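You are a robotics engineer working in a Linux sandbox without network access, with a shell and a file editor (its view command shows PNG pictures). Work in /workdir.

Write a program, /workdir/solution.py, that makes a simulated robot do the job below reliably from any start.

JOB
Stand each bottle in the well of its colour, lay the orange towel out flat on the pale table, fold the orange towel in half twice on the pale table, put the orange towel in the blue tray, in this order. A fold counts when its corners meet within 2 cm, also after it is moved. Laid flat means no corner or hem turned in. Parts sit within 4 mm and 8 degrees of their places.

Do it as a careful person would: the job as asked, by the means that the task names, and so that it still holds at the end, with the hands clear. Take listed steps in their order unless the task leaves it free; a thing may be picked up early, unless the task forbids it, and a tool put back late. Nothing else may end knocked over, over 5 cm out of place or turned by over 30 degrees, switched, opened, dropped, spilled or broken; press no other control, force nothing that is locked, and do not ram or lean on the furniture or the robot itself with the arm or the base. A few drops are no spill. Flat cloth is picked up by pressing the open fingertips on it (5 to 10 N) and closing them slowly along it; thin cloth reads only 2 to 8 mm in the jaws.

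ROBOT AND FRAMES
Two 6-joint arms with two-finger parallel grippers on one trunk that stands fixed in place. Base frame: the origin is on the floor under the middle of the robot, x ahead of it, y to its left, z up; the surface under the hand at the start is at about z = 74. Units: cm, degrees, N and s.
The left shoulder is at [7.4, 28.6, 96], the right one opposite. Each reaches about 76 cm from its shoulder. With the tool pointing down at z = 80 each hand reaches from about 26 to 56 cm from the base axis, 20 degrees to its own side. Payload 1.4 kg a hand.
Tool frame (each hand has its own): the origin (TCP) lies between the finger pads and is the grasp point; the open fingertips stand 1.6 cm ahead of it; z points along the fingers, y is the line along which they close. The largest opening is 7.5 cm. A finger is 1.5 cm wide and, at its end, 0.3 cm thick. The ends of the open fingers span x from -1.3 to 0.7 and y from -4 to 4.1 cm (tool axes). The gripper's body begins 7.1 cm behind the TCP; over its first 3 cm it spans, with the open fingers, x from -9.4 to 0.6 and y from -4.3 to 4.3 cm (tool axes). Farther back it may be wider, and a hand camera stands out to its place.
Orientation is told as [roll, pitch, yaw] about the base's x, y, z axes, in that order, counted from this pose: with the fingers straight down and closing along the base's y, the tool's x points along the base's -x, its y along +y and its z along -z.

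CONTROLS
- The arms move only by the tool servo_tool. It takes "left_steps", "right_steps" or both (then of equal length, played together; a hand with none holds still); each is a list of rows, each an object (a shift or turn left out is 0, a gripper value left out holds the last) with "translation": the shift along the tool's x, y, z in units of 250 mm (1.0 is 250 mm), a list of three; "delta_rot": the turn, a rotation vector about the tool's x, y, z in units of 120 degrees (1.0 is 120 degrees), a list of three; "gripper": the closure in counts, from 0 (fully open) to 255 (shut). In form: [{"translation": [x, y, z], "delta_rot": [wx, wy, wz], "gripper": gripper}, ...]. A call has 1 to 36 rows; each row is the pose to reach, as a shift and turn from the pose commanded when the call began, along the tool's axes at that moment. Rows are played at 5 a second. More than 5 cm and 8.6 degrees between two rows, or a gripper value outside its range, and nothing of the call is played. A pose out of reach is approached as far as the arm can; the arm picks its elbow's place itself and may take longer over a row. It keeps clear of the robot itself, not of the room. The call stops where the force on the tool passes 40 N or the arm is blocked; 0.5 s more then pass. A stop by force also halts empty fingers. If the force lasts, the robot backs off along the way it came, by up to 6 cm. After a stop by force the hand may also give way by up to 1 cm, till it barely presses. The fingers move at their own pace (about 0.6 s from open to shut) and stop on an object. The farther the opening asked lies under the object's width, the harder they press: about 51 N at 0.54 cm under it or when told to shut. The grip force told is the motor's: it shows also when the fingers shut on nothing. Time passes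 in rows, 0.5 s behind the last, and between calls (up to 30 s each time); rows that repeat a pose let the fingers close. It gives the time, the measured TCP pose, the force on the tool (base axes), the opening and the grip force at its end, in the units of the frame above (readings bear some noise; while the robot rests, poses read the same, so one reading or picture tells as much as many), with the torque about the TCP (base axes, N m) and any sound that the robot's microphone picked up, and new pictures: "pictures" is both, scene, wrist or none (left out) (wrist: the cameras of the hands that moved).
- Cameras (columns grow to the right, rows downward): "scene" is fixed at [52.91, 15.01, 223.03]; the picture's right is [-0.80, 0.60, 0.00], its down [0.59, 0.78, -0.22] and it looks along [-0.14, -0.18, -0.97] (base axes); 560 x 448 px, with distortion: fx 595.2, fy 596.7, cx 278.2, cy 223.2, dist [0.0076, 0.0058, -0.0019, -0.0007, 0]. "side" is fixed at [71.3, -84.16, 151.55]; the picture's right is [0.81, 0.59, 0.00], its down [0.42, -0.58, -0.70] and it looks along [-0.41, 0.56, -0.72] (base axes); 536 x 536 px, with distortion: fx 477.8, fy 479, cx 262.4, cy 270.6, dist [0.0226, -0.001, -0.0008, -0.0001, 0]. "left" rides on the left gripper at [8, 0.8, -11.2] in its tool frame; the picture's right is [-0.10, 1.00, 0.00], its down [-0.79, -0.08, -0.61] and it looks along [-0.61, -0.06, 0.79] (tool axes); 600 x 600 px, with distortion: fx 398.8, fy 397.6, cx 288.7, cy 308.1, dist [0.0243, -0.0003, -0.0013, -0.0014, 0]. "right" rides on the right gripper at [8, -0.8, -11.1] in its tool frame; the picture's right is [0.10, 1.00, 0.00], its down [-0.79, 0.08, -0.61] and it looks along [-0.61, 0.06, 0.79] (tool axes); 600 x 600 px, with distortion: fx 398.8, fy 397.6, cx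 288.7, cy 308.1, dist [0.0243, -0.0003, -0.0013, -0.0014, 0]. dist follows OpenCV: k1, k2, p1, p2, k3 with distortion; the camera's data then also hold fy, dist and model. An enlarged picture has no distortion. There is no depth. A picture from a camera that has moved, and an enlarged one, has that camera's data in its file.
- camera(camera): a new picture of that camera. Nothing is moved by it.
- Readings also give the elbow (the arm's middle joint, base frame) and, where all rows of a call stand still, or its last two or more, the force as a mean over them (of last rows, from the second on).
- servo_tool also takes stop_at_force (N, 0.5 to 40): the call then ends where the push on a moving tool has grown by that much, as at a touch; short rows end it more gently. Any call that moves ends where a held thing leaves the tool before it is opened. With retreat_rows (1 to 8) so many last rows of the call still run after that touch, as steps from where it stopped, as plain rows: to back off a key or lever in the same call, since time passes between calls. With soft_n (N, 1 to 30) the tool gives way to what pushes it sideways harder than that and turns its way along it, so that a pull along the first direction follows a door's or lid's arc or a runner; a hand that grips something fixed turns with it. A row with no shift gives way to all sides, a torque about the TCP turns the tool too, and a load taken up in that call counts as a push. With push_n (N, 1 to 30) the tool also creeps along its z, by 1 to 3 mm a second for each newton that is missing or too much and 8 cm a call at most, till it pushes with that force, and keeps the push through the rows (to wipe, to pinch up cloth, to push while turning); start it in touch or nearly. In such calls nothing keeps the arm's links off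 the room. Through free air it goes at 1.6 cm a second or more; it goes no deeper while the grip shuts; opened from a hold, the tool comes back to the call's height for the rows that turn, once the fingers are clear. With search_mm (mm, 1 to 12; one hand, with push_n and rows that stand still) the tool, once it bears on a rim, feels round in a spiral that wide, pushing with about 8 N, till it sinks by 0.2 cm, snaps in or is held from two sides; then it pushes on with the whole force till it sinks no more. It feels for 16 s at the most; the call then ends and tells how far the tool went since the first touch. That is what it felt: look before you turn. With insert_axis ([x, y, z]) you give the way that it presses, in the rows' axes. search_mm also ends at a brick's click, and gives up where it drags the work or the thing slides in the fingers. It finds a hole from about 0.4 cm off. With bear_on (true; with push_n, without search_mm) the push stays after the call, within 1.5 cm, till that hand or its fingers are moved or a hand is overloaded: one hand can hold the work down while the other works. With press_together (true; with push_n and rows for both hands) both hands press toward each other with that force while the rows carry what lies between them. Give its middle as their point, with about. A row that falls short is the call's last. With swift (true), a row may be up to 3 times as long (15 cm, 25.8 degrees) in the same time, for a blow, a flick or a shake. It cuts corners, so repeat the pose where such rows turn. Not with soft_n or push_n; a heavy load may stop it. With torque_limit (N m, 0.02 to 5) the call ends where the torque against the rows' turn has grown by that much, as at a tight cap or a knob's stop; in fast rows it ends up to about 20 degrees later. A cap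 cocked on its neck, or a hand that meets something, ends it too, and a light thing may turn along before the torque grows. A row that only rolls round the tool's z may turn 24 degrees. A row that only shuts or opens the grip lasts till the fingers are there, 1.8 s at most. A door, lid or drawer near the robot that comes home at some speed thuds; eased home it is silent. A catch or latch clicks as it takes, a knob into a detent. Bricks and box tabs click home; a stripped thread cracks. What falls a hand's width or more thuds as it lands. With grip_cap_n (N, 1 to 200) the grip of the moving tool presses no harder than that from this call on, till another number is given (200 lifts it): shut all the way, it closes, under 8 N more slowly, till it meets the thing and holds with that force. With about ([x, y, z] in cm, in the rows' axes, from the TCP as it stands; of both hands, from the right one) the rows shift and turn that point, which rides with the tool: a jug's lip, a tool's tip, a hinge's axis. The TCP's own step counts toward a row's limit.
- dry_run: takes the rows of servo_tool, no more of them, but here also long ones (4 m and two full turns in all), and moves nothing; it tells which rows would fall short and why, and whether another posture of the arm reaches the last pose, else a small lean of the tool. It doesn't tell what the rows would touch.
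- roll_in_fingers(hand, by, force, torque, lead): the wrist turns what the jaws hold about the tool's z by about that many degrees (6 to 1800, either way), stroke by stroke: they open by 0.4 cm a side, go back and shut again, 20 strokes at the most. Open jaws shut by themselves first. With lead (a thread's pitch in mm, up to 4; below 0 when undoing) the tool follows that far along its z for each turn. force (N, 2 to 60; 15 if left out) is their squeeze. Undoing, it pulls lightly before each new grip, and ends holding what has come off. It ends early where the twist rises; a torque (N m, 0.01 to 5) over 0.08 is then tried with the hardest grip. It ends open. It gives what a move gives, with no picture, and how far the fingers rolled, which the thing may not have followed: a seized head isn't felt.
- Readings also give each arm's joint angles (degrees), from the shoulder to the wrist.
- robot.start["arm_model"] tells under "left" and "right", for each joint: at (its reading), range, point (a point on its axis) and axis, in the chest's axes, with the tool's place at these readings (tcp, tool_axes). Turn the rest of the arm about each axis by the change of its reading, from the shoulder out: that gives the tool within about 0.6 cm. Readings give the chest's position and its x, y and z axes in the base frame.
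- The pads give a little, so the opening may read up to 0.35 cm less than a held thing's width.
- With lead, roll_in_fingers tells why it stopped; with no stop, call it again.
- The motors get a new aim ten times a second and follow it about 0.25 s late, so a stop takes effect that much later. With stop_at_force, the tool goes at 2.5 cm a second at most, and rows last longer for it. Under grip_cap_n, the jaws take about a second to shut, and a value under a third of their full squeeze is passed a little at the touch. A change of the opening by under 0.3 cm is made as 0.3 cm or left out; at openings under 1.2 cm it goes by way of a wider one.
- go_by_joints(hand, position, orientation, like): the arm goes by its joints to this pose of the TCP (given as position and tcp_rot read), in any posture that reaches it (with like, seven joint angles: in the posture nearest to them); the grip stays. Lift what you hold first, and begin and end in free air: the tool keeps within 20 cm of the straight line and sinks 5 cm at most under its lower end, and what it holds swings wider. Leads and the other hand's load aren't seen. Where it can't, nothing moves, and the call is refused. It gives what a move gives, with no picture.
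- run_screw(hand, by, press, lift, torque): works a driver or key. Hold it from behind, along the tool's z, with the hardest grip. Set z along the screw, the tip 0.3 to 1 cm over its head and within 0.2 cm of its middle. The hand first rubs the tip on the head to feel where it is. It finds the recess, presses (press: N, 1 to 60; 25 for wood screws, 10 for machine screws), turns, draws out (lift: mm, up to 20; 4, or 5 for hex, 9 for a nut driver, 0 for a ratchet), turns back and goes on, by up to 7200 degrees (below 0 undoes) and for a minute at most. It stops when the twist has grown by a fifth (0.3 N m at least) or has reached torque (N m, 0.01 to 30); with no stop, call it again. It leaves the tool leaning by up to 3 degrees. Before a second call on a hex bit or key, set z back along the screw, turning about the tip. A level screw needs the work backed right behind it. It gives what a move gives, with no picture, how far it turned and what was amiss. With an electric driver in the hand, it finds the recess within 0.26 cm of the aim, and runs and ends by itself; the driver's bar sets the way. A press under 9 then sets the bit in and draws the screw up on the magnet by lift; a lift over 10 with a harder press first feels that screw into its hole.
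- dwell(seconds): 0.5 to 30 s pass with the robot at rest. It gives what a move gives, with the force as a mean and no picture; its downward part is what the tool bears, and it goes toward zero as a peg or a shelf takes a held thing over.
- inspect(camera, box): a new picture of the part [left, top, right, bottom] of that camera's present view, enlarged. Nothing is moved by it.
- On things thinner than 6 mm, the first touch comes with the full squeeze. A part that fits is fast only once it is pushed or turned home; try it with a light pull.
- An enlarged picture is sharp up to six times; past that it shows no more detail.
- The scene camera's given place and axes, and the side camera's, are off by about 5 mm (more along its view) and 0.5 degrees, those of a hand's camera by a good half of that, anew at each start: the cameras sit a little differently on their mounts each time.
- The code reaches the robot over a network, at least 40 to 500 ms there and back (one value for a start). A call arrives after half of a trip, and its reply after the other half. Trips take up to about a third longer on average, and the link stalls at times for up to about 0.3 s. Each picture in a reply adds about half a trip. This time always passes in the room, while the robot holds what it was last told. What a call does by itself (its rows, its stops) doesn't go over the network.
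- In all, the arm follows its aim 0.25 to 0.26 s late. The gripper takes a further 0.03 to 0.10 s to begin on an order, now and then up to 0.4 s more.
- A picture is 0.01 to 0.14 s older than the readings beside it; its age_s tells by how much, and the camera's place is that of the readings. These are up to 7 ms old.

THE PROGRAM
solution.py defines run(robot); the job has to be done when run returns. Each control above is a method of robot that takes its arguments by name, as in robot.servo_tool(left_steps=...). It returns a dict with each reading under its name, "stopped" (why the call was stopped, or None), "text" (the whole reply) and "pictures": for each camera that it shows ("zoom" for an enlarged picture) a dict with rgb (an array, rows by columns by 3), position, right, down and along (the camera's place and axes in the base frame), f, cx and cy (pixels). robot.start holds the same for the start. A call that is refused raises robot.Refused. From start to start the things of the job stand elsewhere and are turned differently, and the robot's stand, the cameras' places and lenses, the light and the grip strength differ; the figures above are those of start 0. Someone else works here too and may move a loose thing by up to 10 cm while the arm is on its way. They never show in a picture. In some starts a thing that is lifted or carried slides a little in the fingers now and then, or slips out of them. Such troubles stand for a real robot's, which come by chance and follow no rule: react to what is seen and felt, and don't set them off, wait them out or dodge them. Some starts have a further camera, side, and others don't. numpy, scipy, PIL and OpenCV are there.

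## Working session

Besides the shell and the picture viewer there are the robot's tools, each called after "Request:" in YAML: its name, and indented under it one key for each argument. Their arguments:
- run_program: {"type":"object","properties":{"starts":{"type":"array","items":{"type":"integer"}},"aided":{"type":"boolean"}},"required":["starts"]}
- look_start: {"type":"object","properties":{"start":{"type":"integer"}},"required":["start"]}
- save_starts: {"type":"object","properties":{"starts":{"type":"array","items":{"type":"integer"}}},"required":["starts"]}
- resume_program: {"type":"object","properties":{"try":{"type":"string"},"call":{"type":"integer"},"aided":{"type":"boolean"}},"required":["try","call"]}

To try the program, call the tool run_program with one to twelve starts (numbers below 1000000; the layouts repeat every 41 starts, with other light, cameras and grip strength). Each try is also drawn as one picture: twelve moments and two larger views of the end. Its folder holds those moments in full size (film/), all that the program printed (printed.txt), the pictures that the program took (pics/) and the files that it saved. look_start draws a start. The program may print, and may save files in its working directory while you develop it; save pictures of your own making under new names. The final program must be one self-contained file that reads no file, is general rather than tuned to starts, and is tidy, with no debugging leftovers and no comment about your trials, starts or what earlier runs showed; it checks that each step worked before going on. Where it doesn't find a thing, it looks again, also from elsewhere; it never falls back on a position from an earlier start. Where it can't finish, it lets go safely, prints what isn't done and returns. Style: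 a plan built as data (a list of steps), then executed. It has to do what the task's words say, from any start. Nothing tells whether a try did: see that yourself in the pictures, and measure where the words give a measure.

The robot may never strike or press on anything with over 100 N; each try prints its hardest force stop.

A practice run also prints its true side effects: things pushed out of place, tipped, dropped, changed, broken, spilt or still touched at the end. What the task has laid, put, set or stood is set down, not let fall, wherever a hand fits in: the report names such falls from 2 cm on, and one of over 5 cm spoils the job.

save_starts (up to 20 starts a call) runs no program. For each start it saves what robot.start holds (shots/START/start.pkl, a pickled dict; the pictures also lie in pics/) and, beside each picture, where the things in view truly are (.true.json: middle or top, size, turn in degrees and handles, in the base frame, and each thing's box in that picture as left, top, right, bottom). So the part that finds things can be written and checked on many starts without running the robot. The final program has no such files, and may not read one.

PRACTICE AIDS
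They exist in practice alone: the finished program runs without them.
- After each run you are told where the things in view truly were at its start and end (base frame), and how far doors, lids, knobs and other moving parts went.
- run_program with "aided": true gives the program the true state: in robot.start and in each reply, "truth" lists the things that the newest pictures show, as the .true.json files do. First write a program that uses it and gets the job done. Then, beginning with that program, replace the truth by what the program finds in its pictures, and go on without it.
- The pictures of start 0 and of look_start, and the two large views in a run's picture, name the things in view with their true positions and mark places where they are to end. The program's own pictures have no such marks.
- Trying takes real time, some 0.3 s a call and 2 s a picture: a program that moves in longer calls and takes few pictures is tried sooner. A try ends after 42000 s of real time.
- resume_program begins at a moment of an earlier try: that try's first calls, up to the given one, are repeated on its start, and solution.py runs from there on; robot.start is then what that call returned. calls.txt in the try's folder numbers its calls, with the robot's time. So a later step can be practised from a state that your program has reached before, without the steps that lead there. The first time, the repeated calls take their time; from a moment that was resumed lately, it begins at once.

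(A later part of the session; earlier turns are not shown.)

```bash
cd /workdir && python3 - <<'E'
import sys; sys.path.insert(0,'/workdir/dev')
from v import views
from sol import *
V=views('090_start104');ims=[]
for v in V:
    if v.name=='scene' and (v.n in (24,138,231,445) or 22<=v.n<=25 or 128<v.n<140):
        try:
            h=find_holder(v);b=find_board(v,h)
        except Exception as e: print(v.n,e);continue
        print(v.n,'holder',h.pose.p,bearing(h.pose.R[:,0]),'board',b.p,bearing(b.R[:,0]),v.truth['white bottle holder']['centre'],v.truth['small project board']['centre'],v.truth['small project board']['yaw'])
        im=v.rgb.copy();cv2.polylines(im,[np.round(v.pixel(placed(b,rectangle(26,19)+0.9*UP))).astype(np.int32)],True,(0,255,0),1);ims.append(cv2.resize(im,(600,600)))
for n in (188,189):
    for v in V:
        if v.n==n: ims.append(cv2.resize(v.rgb,(600,600)))
ims=ims[-6:]
while len(ims)%3: ims.append(0*ims[0])
cv2.imwrite('viz/a.jpg',np.vstack([np.hstack(ims[i:i+3]) for i in range(0,len(ims),3)])[...,::-1])
E
python3 dev/h7.py 090 | grep -v tray
```

```text
23 the bottle holder is not in sight
24 holder [38.95 33.59 77.68] 99.97547652126819 board [36.42 19.61 74.  ] 89.4754765212682 [39.7, 33.8, 76.3] [37.1, 20.6, 74.4] -90.0
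135 holder [38.93 33.67 77.69] 100.22227931773313 board [36.68 32.14 74.  ] 88.22227931773313 [39.7, 33.9, 76.3] [37.1, 20.6, 74.4] -90.0
137 the bottle holder is not in sight
138 the bottle holder is not in sight
231 holder [39.05 34.55 77.69] 95.94766530851768 board [35.66 34.22 74.  ] 98.94766530851768 [39.8, 34.7, 76.3] [36.2, 21.7, 74.4] -94.0
445 holder [39.15 35.05 77.69] 91.93817990210931 board [41.95 35.07 74.  ] 90.4381799021093 [39.9, 35.3, 76.3] [35.3, 22.4, 74.4] -98.0
090_start95 118 123 red treatment bottle [ 43.3  11.   79.4 -32. ] -> [ 42.9  11.   89.  -33. ]
090_start95 180 185 purple treatment bottle [43.2 15.6 79.4 14. ] -> [43.3 16.1 88.7 14. ]
090_start95 200 205 yellow treatment bottle [ 43.3  20.4  79.4 -85. ] -> [ 43.3  20.7  89.2 -84. ]
090_start95 218 223 blue treatment bottle [ 43.3  25.5  79.4 105. ] -> [ 43.5  24.9  89.2 104. ]
090_start95 236 241 purple treatment bottle [43.3 15.7 79.4 13. ] -> [43.4 16.1 88.  14. ]
090_start95 254 259 green treatment bottle [ 43.7  30.2  79.4 -61. ] -> [ 43.7  29.8  89.5 -60. ]
090_start95 270 275 red treatment bottle [ 43.2  11.   79.4 -33. ] -> [ 43.3  11.3  88.9 -32. ]
090_start95 287 292 blue treatment bottle [ 43.7  25.2  79.4 104. ] -> [ 43.6  25.1  89.1 105. ]
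090_start95 304 309 red treatment bottle [ 43.5  11.1  79.4 -32. ] -> [ 43.5  11.3  88.9 -47. ]
090_start95 321 326 purple treatment bottle [43.6 15.6 79.4 15. ] -> [43.6 15.7 88.4 14. ]
090_start95 338 343 blue treatment bottle [ 43.6  25.4  79.4 103. ] -> [ 43.4  24.7  88.9 105. ]
090_start98 222 227 green treatment bottle [ 44.1  37.2  79.4 -93. ] -> [ 44.2  37.4  88.5 -92. ]
090_start99 103 108 green treatment bottle [  39.    38.7   79.4 -148. ] -> [  37.5   38.5   89.  -145. ]
```

View /workdir/viz/a.jpg

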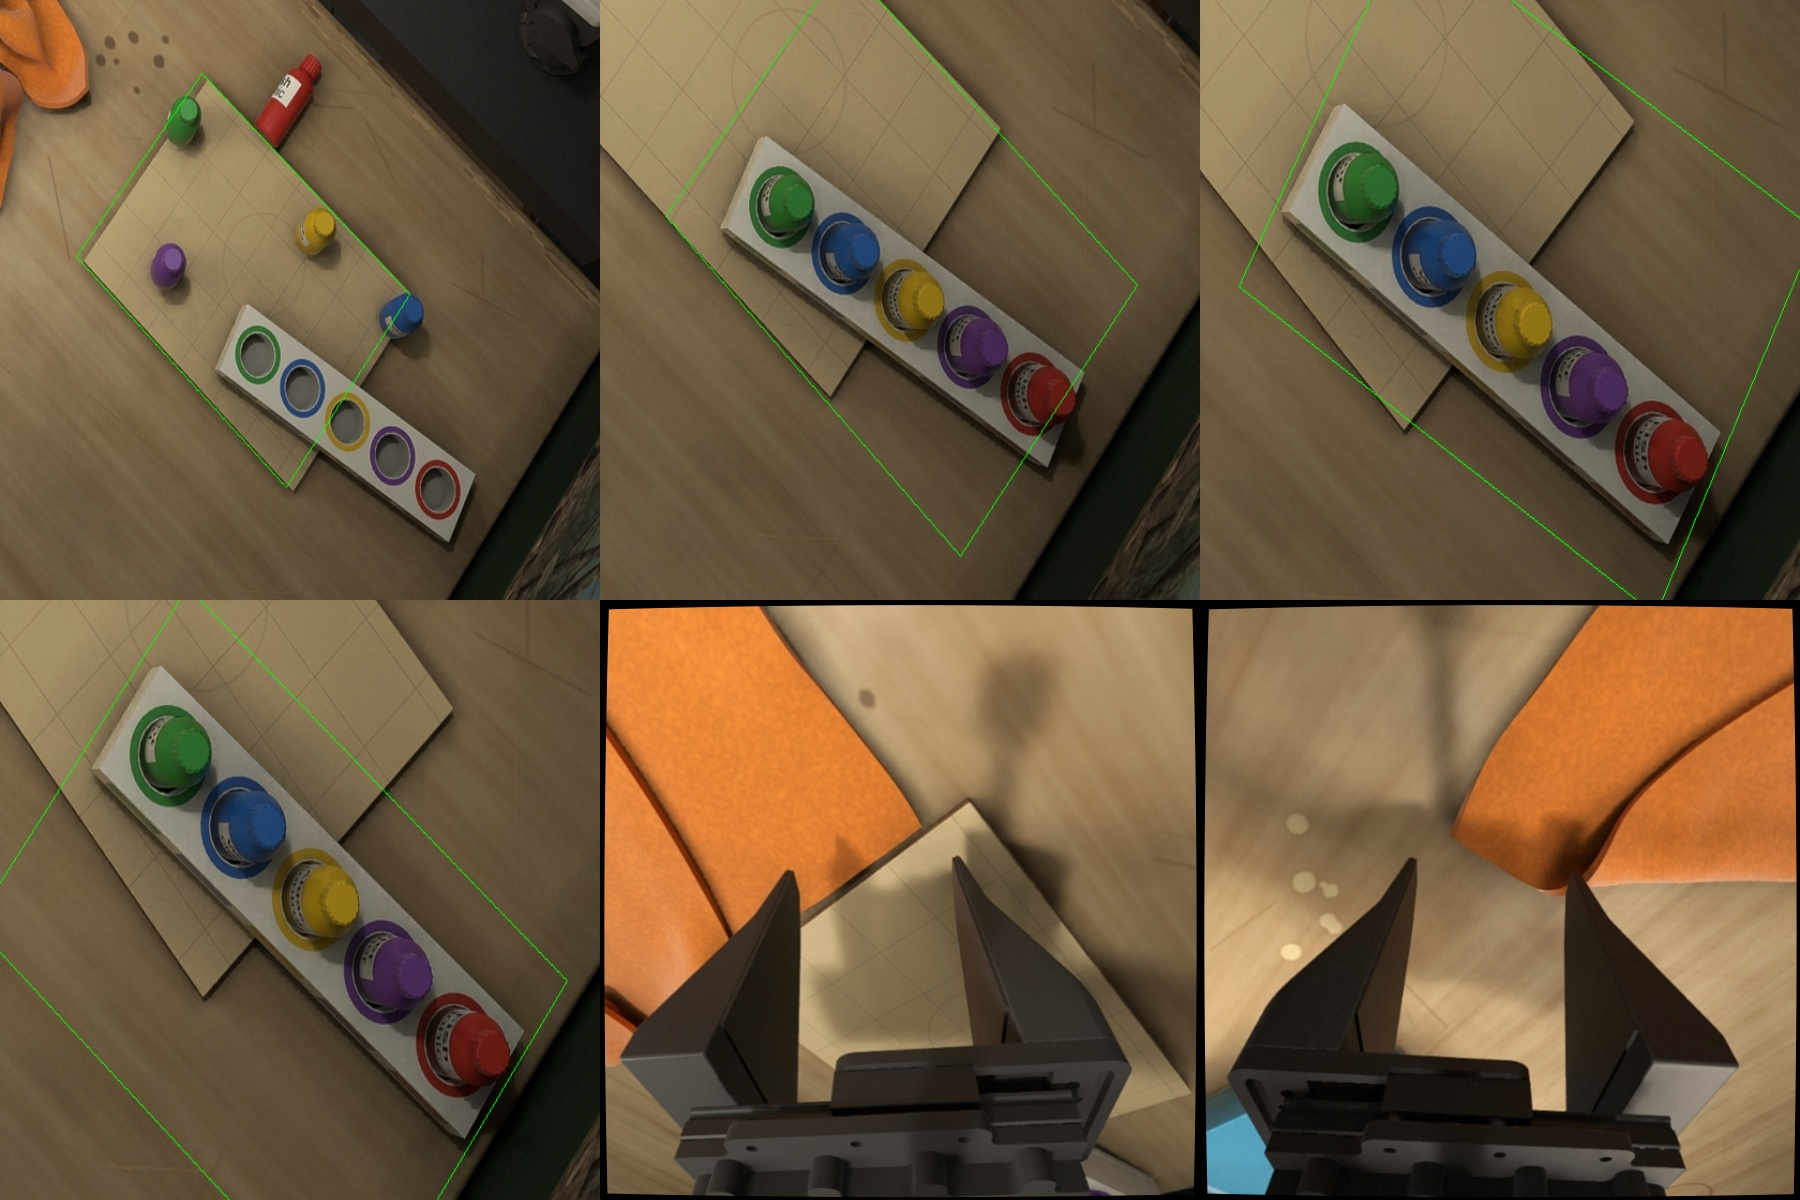

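```bash
cd /workdir && grep -v " mv \|holder fit\|lowered" runs/090_start95/log.txt | awk -F'[[ ]' '($2>=95 && $2<=240) || $2<25' | cut -c1-150 | head -90
```

```text
[0 0s] STEP calibrate the arms and the cameras 1
[9 8s] calibration [1, 1] [-1.74  0.58 -0.45 -0.03] cost 2.24
[12 11s] calibration [2, 2] [-1.94  0.74 -0.48  0.07] cost 7.27
[15 15s] calibration [3, 3] [-2.02  0.96 -0.01  0.1 ] cost 22.08
[18 19s] calibration [4, 4] [-2.09  0.88 -0.03  0.05] cost 25.47
[21 22s] calibration [5, 5] [-2.    0.92 -0.11 -0.08] cost 33.64
[21 22s] STEP find the bottles' holder 1
[24 26s] holder score 3.84
[24 26s] pieces red [0.04] 0
[24 26s] bottle red [29.42 32.65 74.9 ] [0. 0. 1.]
[24 26s] pieces purple [0.04] 0
[24 26s] bottle purple [27.31 27.14 75.45] [-1.    0.02  0.  ]
[24 26s] pieces yellow [0.08] 0
[24 26s] bottle yellow [37.29 25.71 74.9 ] [0. 0. 1.]
[24 26s] pieces blue [0.04] 0
[24 26s] bottle blue [28.35 16.75 75.45] [-0.99  0.13  0.  ]
[24 26s] pieces green [0.05] 0
[24 26s] bottle green [34.19 20.33 74.9 ] [0. 0. 1.]
[24 26s] STEP stand each bottle in its well 1
[24 26s] INSERT red 1.26 left [ 0.  0. -1.] 5.0
[99 127s] INSERT purple 2.06 left [ 0.  0. -1.] 5.0
[101 131s] pieces purple [0.08] 0
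[101 131s] before grip purple [-0.04 -0.43  0.  ]
[110 142s] aligned [ 0.09 -0.    0.64]
[116 147s] STEP stand each bottle in its well 5
[116 147s] INSERT red 4.52 left [ 0.  0. -1.] 5.0
[118 149s] pieces red [0.25] 0
[118 149s] before grip red [-0.14 -0.19  0.  ]
[126 159s] aligned [0.04 0.06 0.61]
[132 164s] STEP stand each bottle in its well 6
[132 164s] STAND blue 2.95 left [ 0.97 -0.    0.26] 5.0 [26.   -4.   75.45] False
[134 167s] pieces blue [0.04] 0
[134 167s] before grip blue [-0.18 -0.41  0.  ]
[145 183s] STAND blue 0.48 left [ 0.74 -0.   -0.67] 5.0 [23. -3. 74.] True
[148 187s] pieces blue [0.11] 0
[148 187s] before grip blue [-0.02 -0.13  0.  ]
[159 203s] INSERT blue 1.68 left [ 0.  0. -1.] 5.0
[161 205s] pieces blue [0.05] 0
[161 205s] before grip blue [0.62 0.1  0.  ]
[170 217s] aligned [-0.11  0.06  0.59]
[174 230s] SEARCHED [ 0.48  0.25 -3.29]
[178 232s] STEP stand each bottle in its well 7
[178 232s] INSERT purple 2.15 left [-0.17  0.   -0.98] 5.0
[180 238s] pieces purple [0.24, 0.13] 1
[180 238s] before grip purple [-0.01 -0.43  0.  ]
[190 249s] aligned [ 0.03 -0.01  0.57]
[194 268s] SEARCHED [-1.71 -0.05 -2.72]
[198 271s] STEP stand each bottle in its well 8
[198 271s] INSERT yellow 4.59 left [-0.17  0.   -0.98] 5.0
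[200 273s] pieces yellow [0.33] 0
[200 273s] before grip yellow [-0.12 -0.09  0.  ]
[210 284s] aligned [0.06 0.05 0.56]
[216 290s] STEP stand each bottle in its well 9
[216 290s] INSERT blue 1.85 left [ 0.17  0.   -0.98] 5.0
[218 296s] pieces blue [0.26] 0
[218 296s] before grip blue [-0.25  0.46  0.  ]
[227 305s] aligned [0.06 0.06 0.55]
[234 311s] STEP stand each bottle in its well 10
[234 311s] INSERT purple 1.66 left [-0.17  0.   -0.98] 5.0
[236 317s] pieces purple [0.25, 0.17, 0.13] 2
[236 317s] before grip purple [ 0.06 -0.11  0.  ]
```

```bash
cd /workdir && python3 - <<'E'
import sys; sys.path.insert(0,'/workdir/dev')
from v import views
from sol import *
ims=[]
for run,lo,hi in (('090_start95',110,260),('090_start99',95,104),('090_start98',215,225)):
  V=views(run);room=Room()
  for v in V:
    if v.name=='scene' and lo<v.n<hi:
        try: room.holder=find_holder(v)
        except Exception as e: print(v.n,e);continue
        out=[];im=v.rgb.copy()
        for c in COLOURS:
            top = placed(room.over_well(c, -WELL_DEPTH), np.vstack([circle(1, 6.1), circle(0.6, 7.5)]))
            out.append(sample(coloured(v, c, 0.45), v.pixel(top)).mean())
            for p in v.pixel(top): cv2.circle(im,tuple(int(x) for x in p),1,(255,255,255),-1)
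        print(run,v.n,np.array(out),room.holder.pose.p,room.holder.pose.R[:,2]);ims.append(cv2.resize(im,(640,640)))
ims=ims[:2]+ims[-4:]
while len(ims)%3: ims.append(0*ims[0])
cv2.imwrite('viz/a.jpg',np.vstack([np.hstack(ims[i:i+3]) for i in range(0,len(ims),3)])[...,::-1])
E
```

```text
Traceback (most recent call last):
  File "<stdin>", line 19, in <module>
ValueError: need at least one array to concatenate
```

View /workdir/viz/a.jpg

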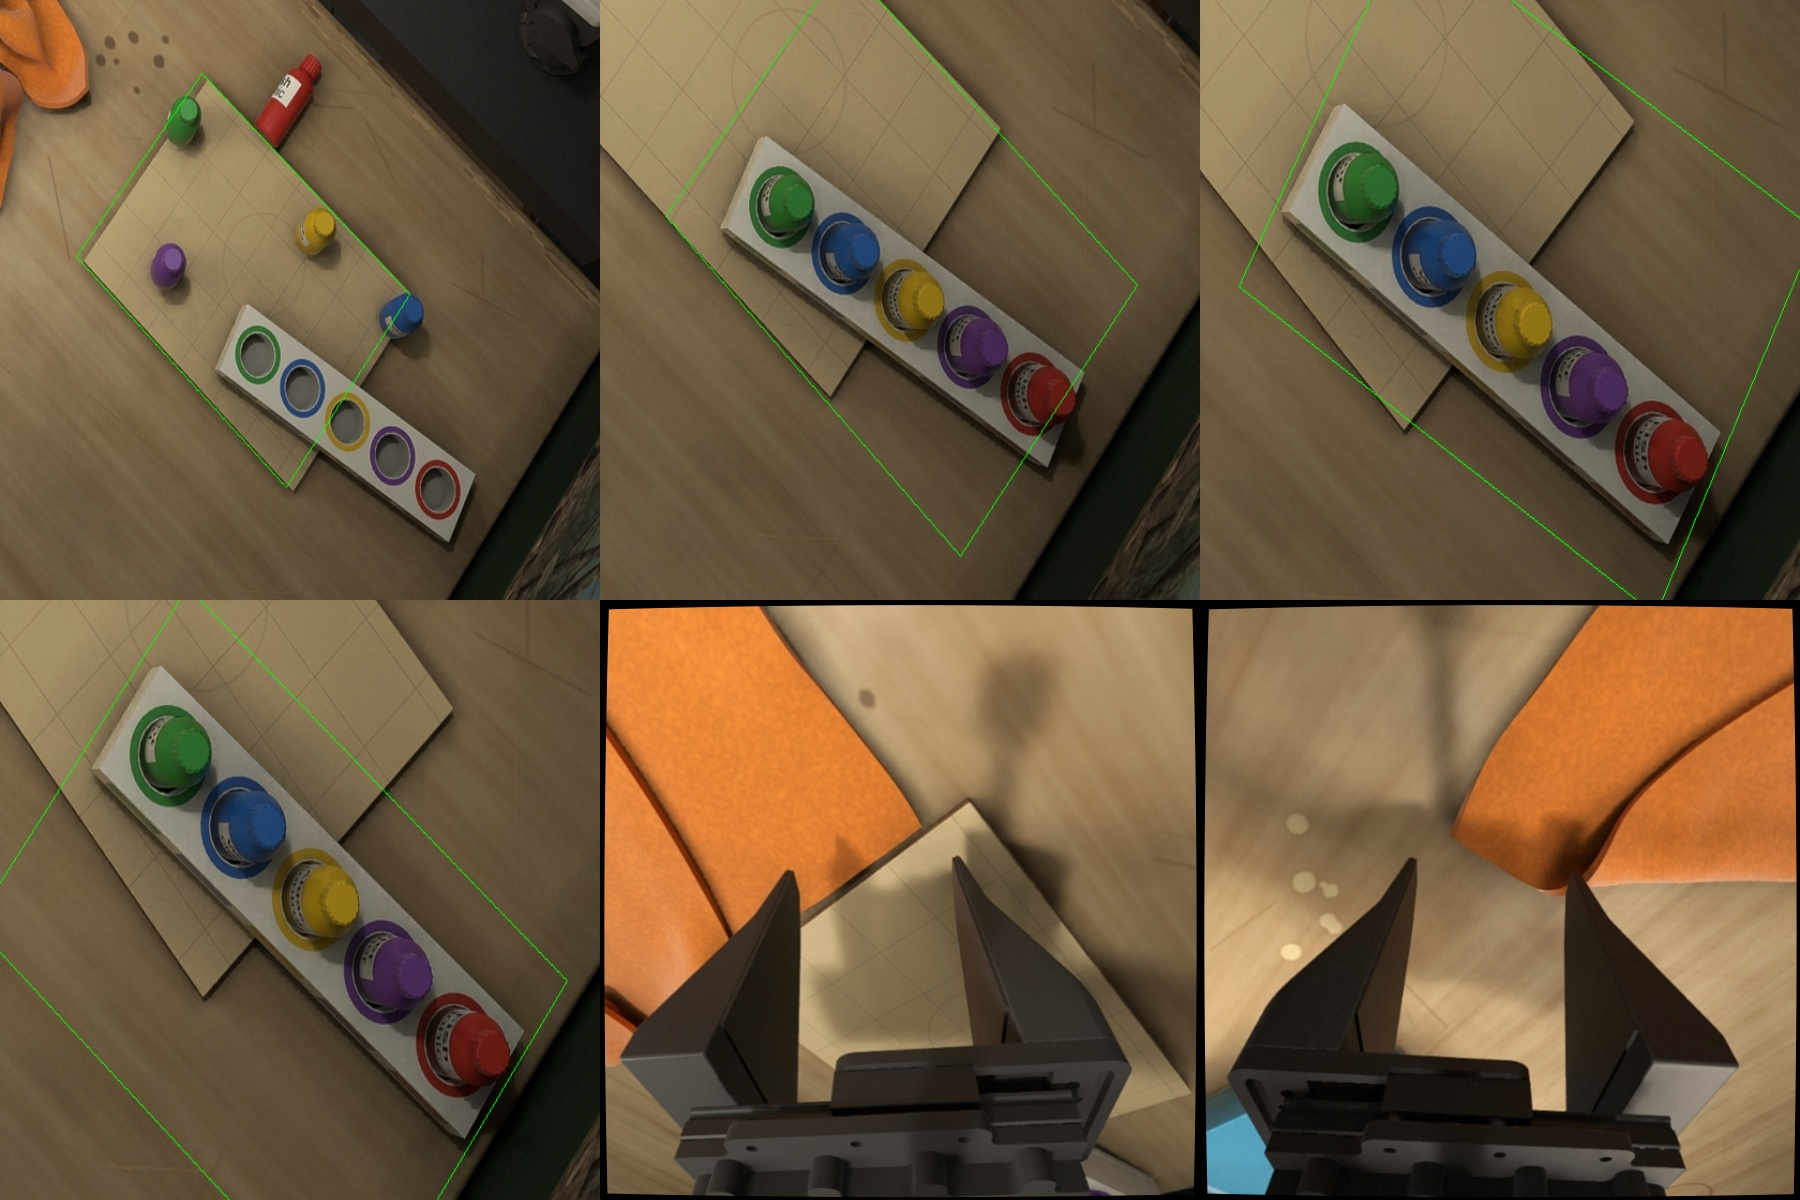

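```bash
cd /workdir && grep "holder fit\|lowered\|INSERT\|SEARCHED\|aligned" runs/090_start95/log.txt | awk -F'[[ ]' '($2<=240)' | grep -v "lowered [1-9]\|lowered 0\.[0-9]" | cut -c1-120 | head -70; echo; for s in 59 97 98 ; do echo == $s; grep -B6 -A1 "SEARCHED" runs/090_start$s/log.txt | cut -c1-150 | head -20; done
```

```text
[24 26s] holder fit 2312 2312 0.12 [ 0.01 -0.   -0.    0.01  0.02  0.12]
[24 26s] INSERT red 1.26 left [ 0.  0. -1.] 5.0
[31 39s] holder fit 1358 1358 0.12 [ 0.09 -0.01  0.07  0.15  0.48  0.16]
[33 41s] holder fit 1204 1204 0.12 [ 0.02 -0.08  0.01  0.22  0.38  0.24]
[34 42s] aligned [ 0.03 -0.01  0.67]
[36 44s] lowered -0.1 [ 0.12 -0.06 -0.07]
[40 47s] INSERT yellow 1.55 left [ 0.  0. -1.] 5.0
[47 59s] holder fit 1938 1955 0.12 [-0.14 -0.05 -0.09 -0.21 -0.84 -0.52]
[49 60s] holder fit 1950 2002 0.12 [ 0.1  -0.01 -0.07 -0.45 -0.15  0.1 ]
[50 61s] aligned [0.01 0.09 0.65]
[52 64s] lowered -0.1 [0.01 0.02 0.04]
[56 68s] INSERT green 1.18 left [ 0.  0. -1.] 5.0
[63 77s] holder fit 999 1010 0.13 [-0.    0.44  0.02  0.02  0.04  0.12]
[65 79s] holder fit 916 931 0.13 [ 0.02  0.04  0.   -0.04  0.31 -0.04]
[66 80s] aligned [-0.01  0.1   0.62]
[68 82s] lowered -0.1 [0.04 0.08 0.01]
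[81 102s] lowered -0.1 [-0.88  0.28  0.57]
[95 123s] lowered -0.1 [0.71 0.09 1.01]
[99 127s] INSERT purple 2.06 left [ 0.  0. -1.] 5.0
[106 139s] holder fit 881 885 0.13 [-0.09 -0.44  0.07  0.05 -0.01  0.01]
[108 140s] holder fit 723 808 0.14 [-0.02 -0.08  0.04  0.12  5.37 -0.13]
[110 142s] aligned [ 0.09 -0.    0.64]
[112 144s] lowered -0.1 [ 0.07 -0.06 -0.03]
[116 147s] INSERT red 4.52 left [ 0.  0. -1.] 5.0
[123 156s] holder fit 725 741 0.12 [ 0.09  0.09 -0.21 -0.02 -3.35  0.15]
[125 158s] holder fit 743 817 0.14 [-0.01 -0.15  0.07 -0.04 -0.78 -0.35]
[126 159s] aligned [0.04 0.06 0.61]
[128 161s] lowered -0.1 [-0.03  0.02  0.06]
[141 179s] lowered -0.1 [-0.94  0.22  0.08]
[155 199s] lowered -0.1 [ 0.53 -0.01  0.88]
[159 203s] INSERT blue 1.68 left [ 0.  0. -1.] 5.0
[166 213s] holder fit 824 841 0.13 [ 0.1   0.42  0.08 -0.01 -0.5   0.24]
[168 215s] holder fit 643 664 0.13 [ 0.05  0.03 -0.01  0.04 -4.92  0.44]
[170 217s] aligned [-0.11  0.06  0.59]
[172 219s] lowered -0.1 [-0.28  0.09  0.98]
[174 230s] SEARCHED [ 0.48  0.25 -3.29]
[178 232s] INSERT purple 2.15 left [-0.17  0.   -0.98] 5.0
[185 244s] holder fit 609 613 0.12 [-0.22 -0.36  0.24  0.05  1.74 -0.45]
[187 246s] holder fit 566 704 0.15 [-0.01  0.03  0.41 -0.19  8.22 -0.01]
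[190 249s] aligned [ 0.03 -0.01  0.57]
[192 251s] lowered -0.1 [-1.15 -0.2   0.67]
[194 268s] SEARCHED [-1.71 -0.05 -2.72]
[198 271s] INSERT yellow 4.59 left [-0.17  0.   -0.98] 5.0
[205 280s] holder fit 632 703 0.13 [ 0.08  0.54 -0.34  0.03 -3.02 -0.1 ]
[207 281s] holder fit 740 901 0.18 [-0.14 -0.58 -0.38  0.55  0.3  -0.6 ]
[210 284s] aligned [0.06 0.05 0.56]
[212 286s] lowered -0.1 [ 0.1   0.05 -0.03]
[216 290s] INSERT blue 1.85 left [ 0.17  0.   -0.98] 5.0
[223 302s] holder fit 662 669 0.13 [ 0.29  0.5   0.17 -0.05 -1.18  0.82]
[225 303s] holder fit 526 546 0.13 [-0.01 -0.01  0.04  0.07 -0.72  0.1 ]
[227 305s] aligned [0.06 0.06 0.55]
[229 308s] lowered -0.1 [0.   0.16 0.2 ]
[234 311s] INSERT purple 1.66 left [-0.17  0.   -0.98] 5.0

== 59
[62 95s]    mv l tip [35.24 28.18 80.59] err [-0.03  0.07  0.02] 0.21 F [-0.1  0.2  0.1] w 2.79   
[62 95s] lowered 1.46 [-0.03  0.01  1.46]
[63 96s]    mv l tip [34.95 28.08 79.8 ] err [-0.29 -0.01  0.78] 0.86 F [-2.6  4.4 27.9] w 2.79   
[63 96s] lowered -0.1 [-0.17  0.34  0.67]
[64 97s]    mv l tip [35.19 28.08 80.16] err [-0.06 -0.01  0.48] 0.17 F [-0.3  2.6 15.4] w 2.79   
[65 114s]    mv l tip [34.84 27.85 80.32] err [-0.43 -0.27  0.69] 2.53 F [2.5 1.3 4.4] w 2.79 {'push_n': 6, 'search_mm': 6, 'insert_axis': [-0.0019637
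[65 114s] SEARCHED [-0.31  0.26 -1.11]
[65 114s] TROUBLE the purple bottle does not go into its well 
== 97
[163 227s]    mv l tip [41.85 30.82 80.72] err [-0.02 -0.02  0.1 ] 0.22 F [ 0.7 -0.2  0.3] w 2.74   
[163 227s] lowered 1.45 [-0.03  0.01  1.51]
[164 228s]    mv l tip [41.65 30.74 80.03] err [-0.21 -0.09  1.05] 0.89 F [-0.4  2.1 26.6] w 2.74   
[164 228s] lowered -0.1 [-0.19  0.2   0.84]
[165 229s]    mv l tip [41.8  30.73 80.24] err [-0.07 -0.1   0.41] 0.87 F [ 0.7  1.7 11.9] w 2.74   
[166 246s]    mv l tip [42.   30.17 80.39] err [ 0.08 -0.71  0.54] 2.17 F [2.8 1.8 8.6] w 2.74 {'push_n': 6, 'search_mm': 6, 'insert_axis': [0.1696138
[166 246s] SEARCHED [-0.56 -0.35 -1.11]
[166 246s] TROUBLE the blue bottle does not go into its well 
== 98
[54 76s]    mv l tip [44.62 32.3  80.53] err [-0.07 -0.02  0.06] 0.28 F [ 1.2 -0.1  0.2] w 2.81   
[54 76s] lowered 1.42 [0.01 0.   1.5 ]
[55 77s]    mv l tip [44.53 32.64 80.09] err [-0.15  0.29  1.21] 1.24 F [-2.8 -3.7 26.4] w 2.74   
[55 77s] lowered -0.1 [0.41 0.14 1.06]
[56 78s]    mv l tip [44.62 32.62 80.34] err [-0.07  0.27  0.4 ] 1.08 F [-0.8 -1.2  6.7] w 2.74   
[57 95s]    mv l tip [44.25 32.3  80.36] err [-0.52 -0.1   0.44] 4.24 F [3.2 0.2 8.6] w 2.74 {'push_n': 6, 'search_mm': 6, 'insert_axis': [-0.01127541
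[57 95s] SEARCHED [ 0.16  0.16 -0.97]
[57 95s] TROUBLE the blue bottle does not go into its well 
--
[79 128s]    mv l tip [43.65 31.71 82.16] err [ 0.06 -0.29  0.2 ] 0.5 F [0.1 0.1 0.1] w 2.74   
[79 128s] aligned [-0.05  0.03  0.74]
[80 129s]    mv l tip [43.58 31.82 81.17] err [-0.   -0.18  0.77] 0.46 F [ 3.2 -0.5 14.8] w 2.74   
[80 129s] lowered 1.47 [0.07 0.12 2.05]
[81 130s]    mv l tip [43.58 31.78 81.27] err [-0.   -0.23  0.4 ] 0.53 F [1.1 0.  6.5] w 2.74   
[82 145s]    mv l tip [43.45 32.23 79.1 ] err [-0.18  0.23 -1.75] 1.92 F [-0.1  0.6  2.1] w 2.74 {'push_n': 6, 'search_mm': 6, 'insert_axis': [-0.0018
[82 145s] SEARCHED [ 0.47  0.17 -2.31]
[83 146s]    mv l tip [43.43 32.27 79.08] err [-0.01  0.05 -0.02] 1.94 F [-1.2  0.   0.5] w 3.92 {'grip_cap_n': 200}  
```

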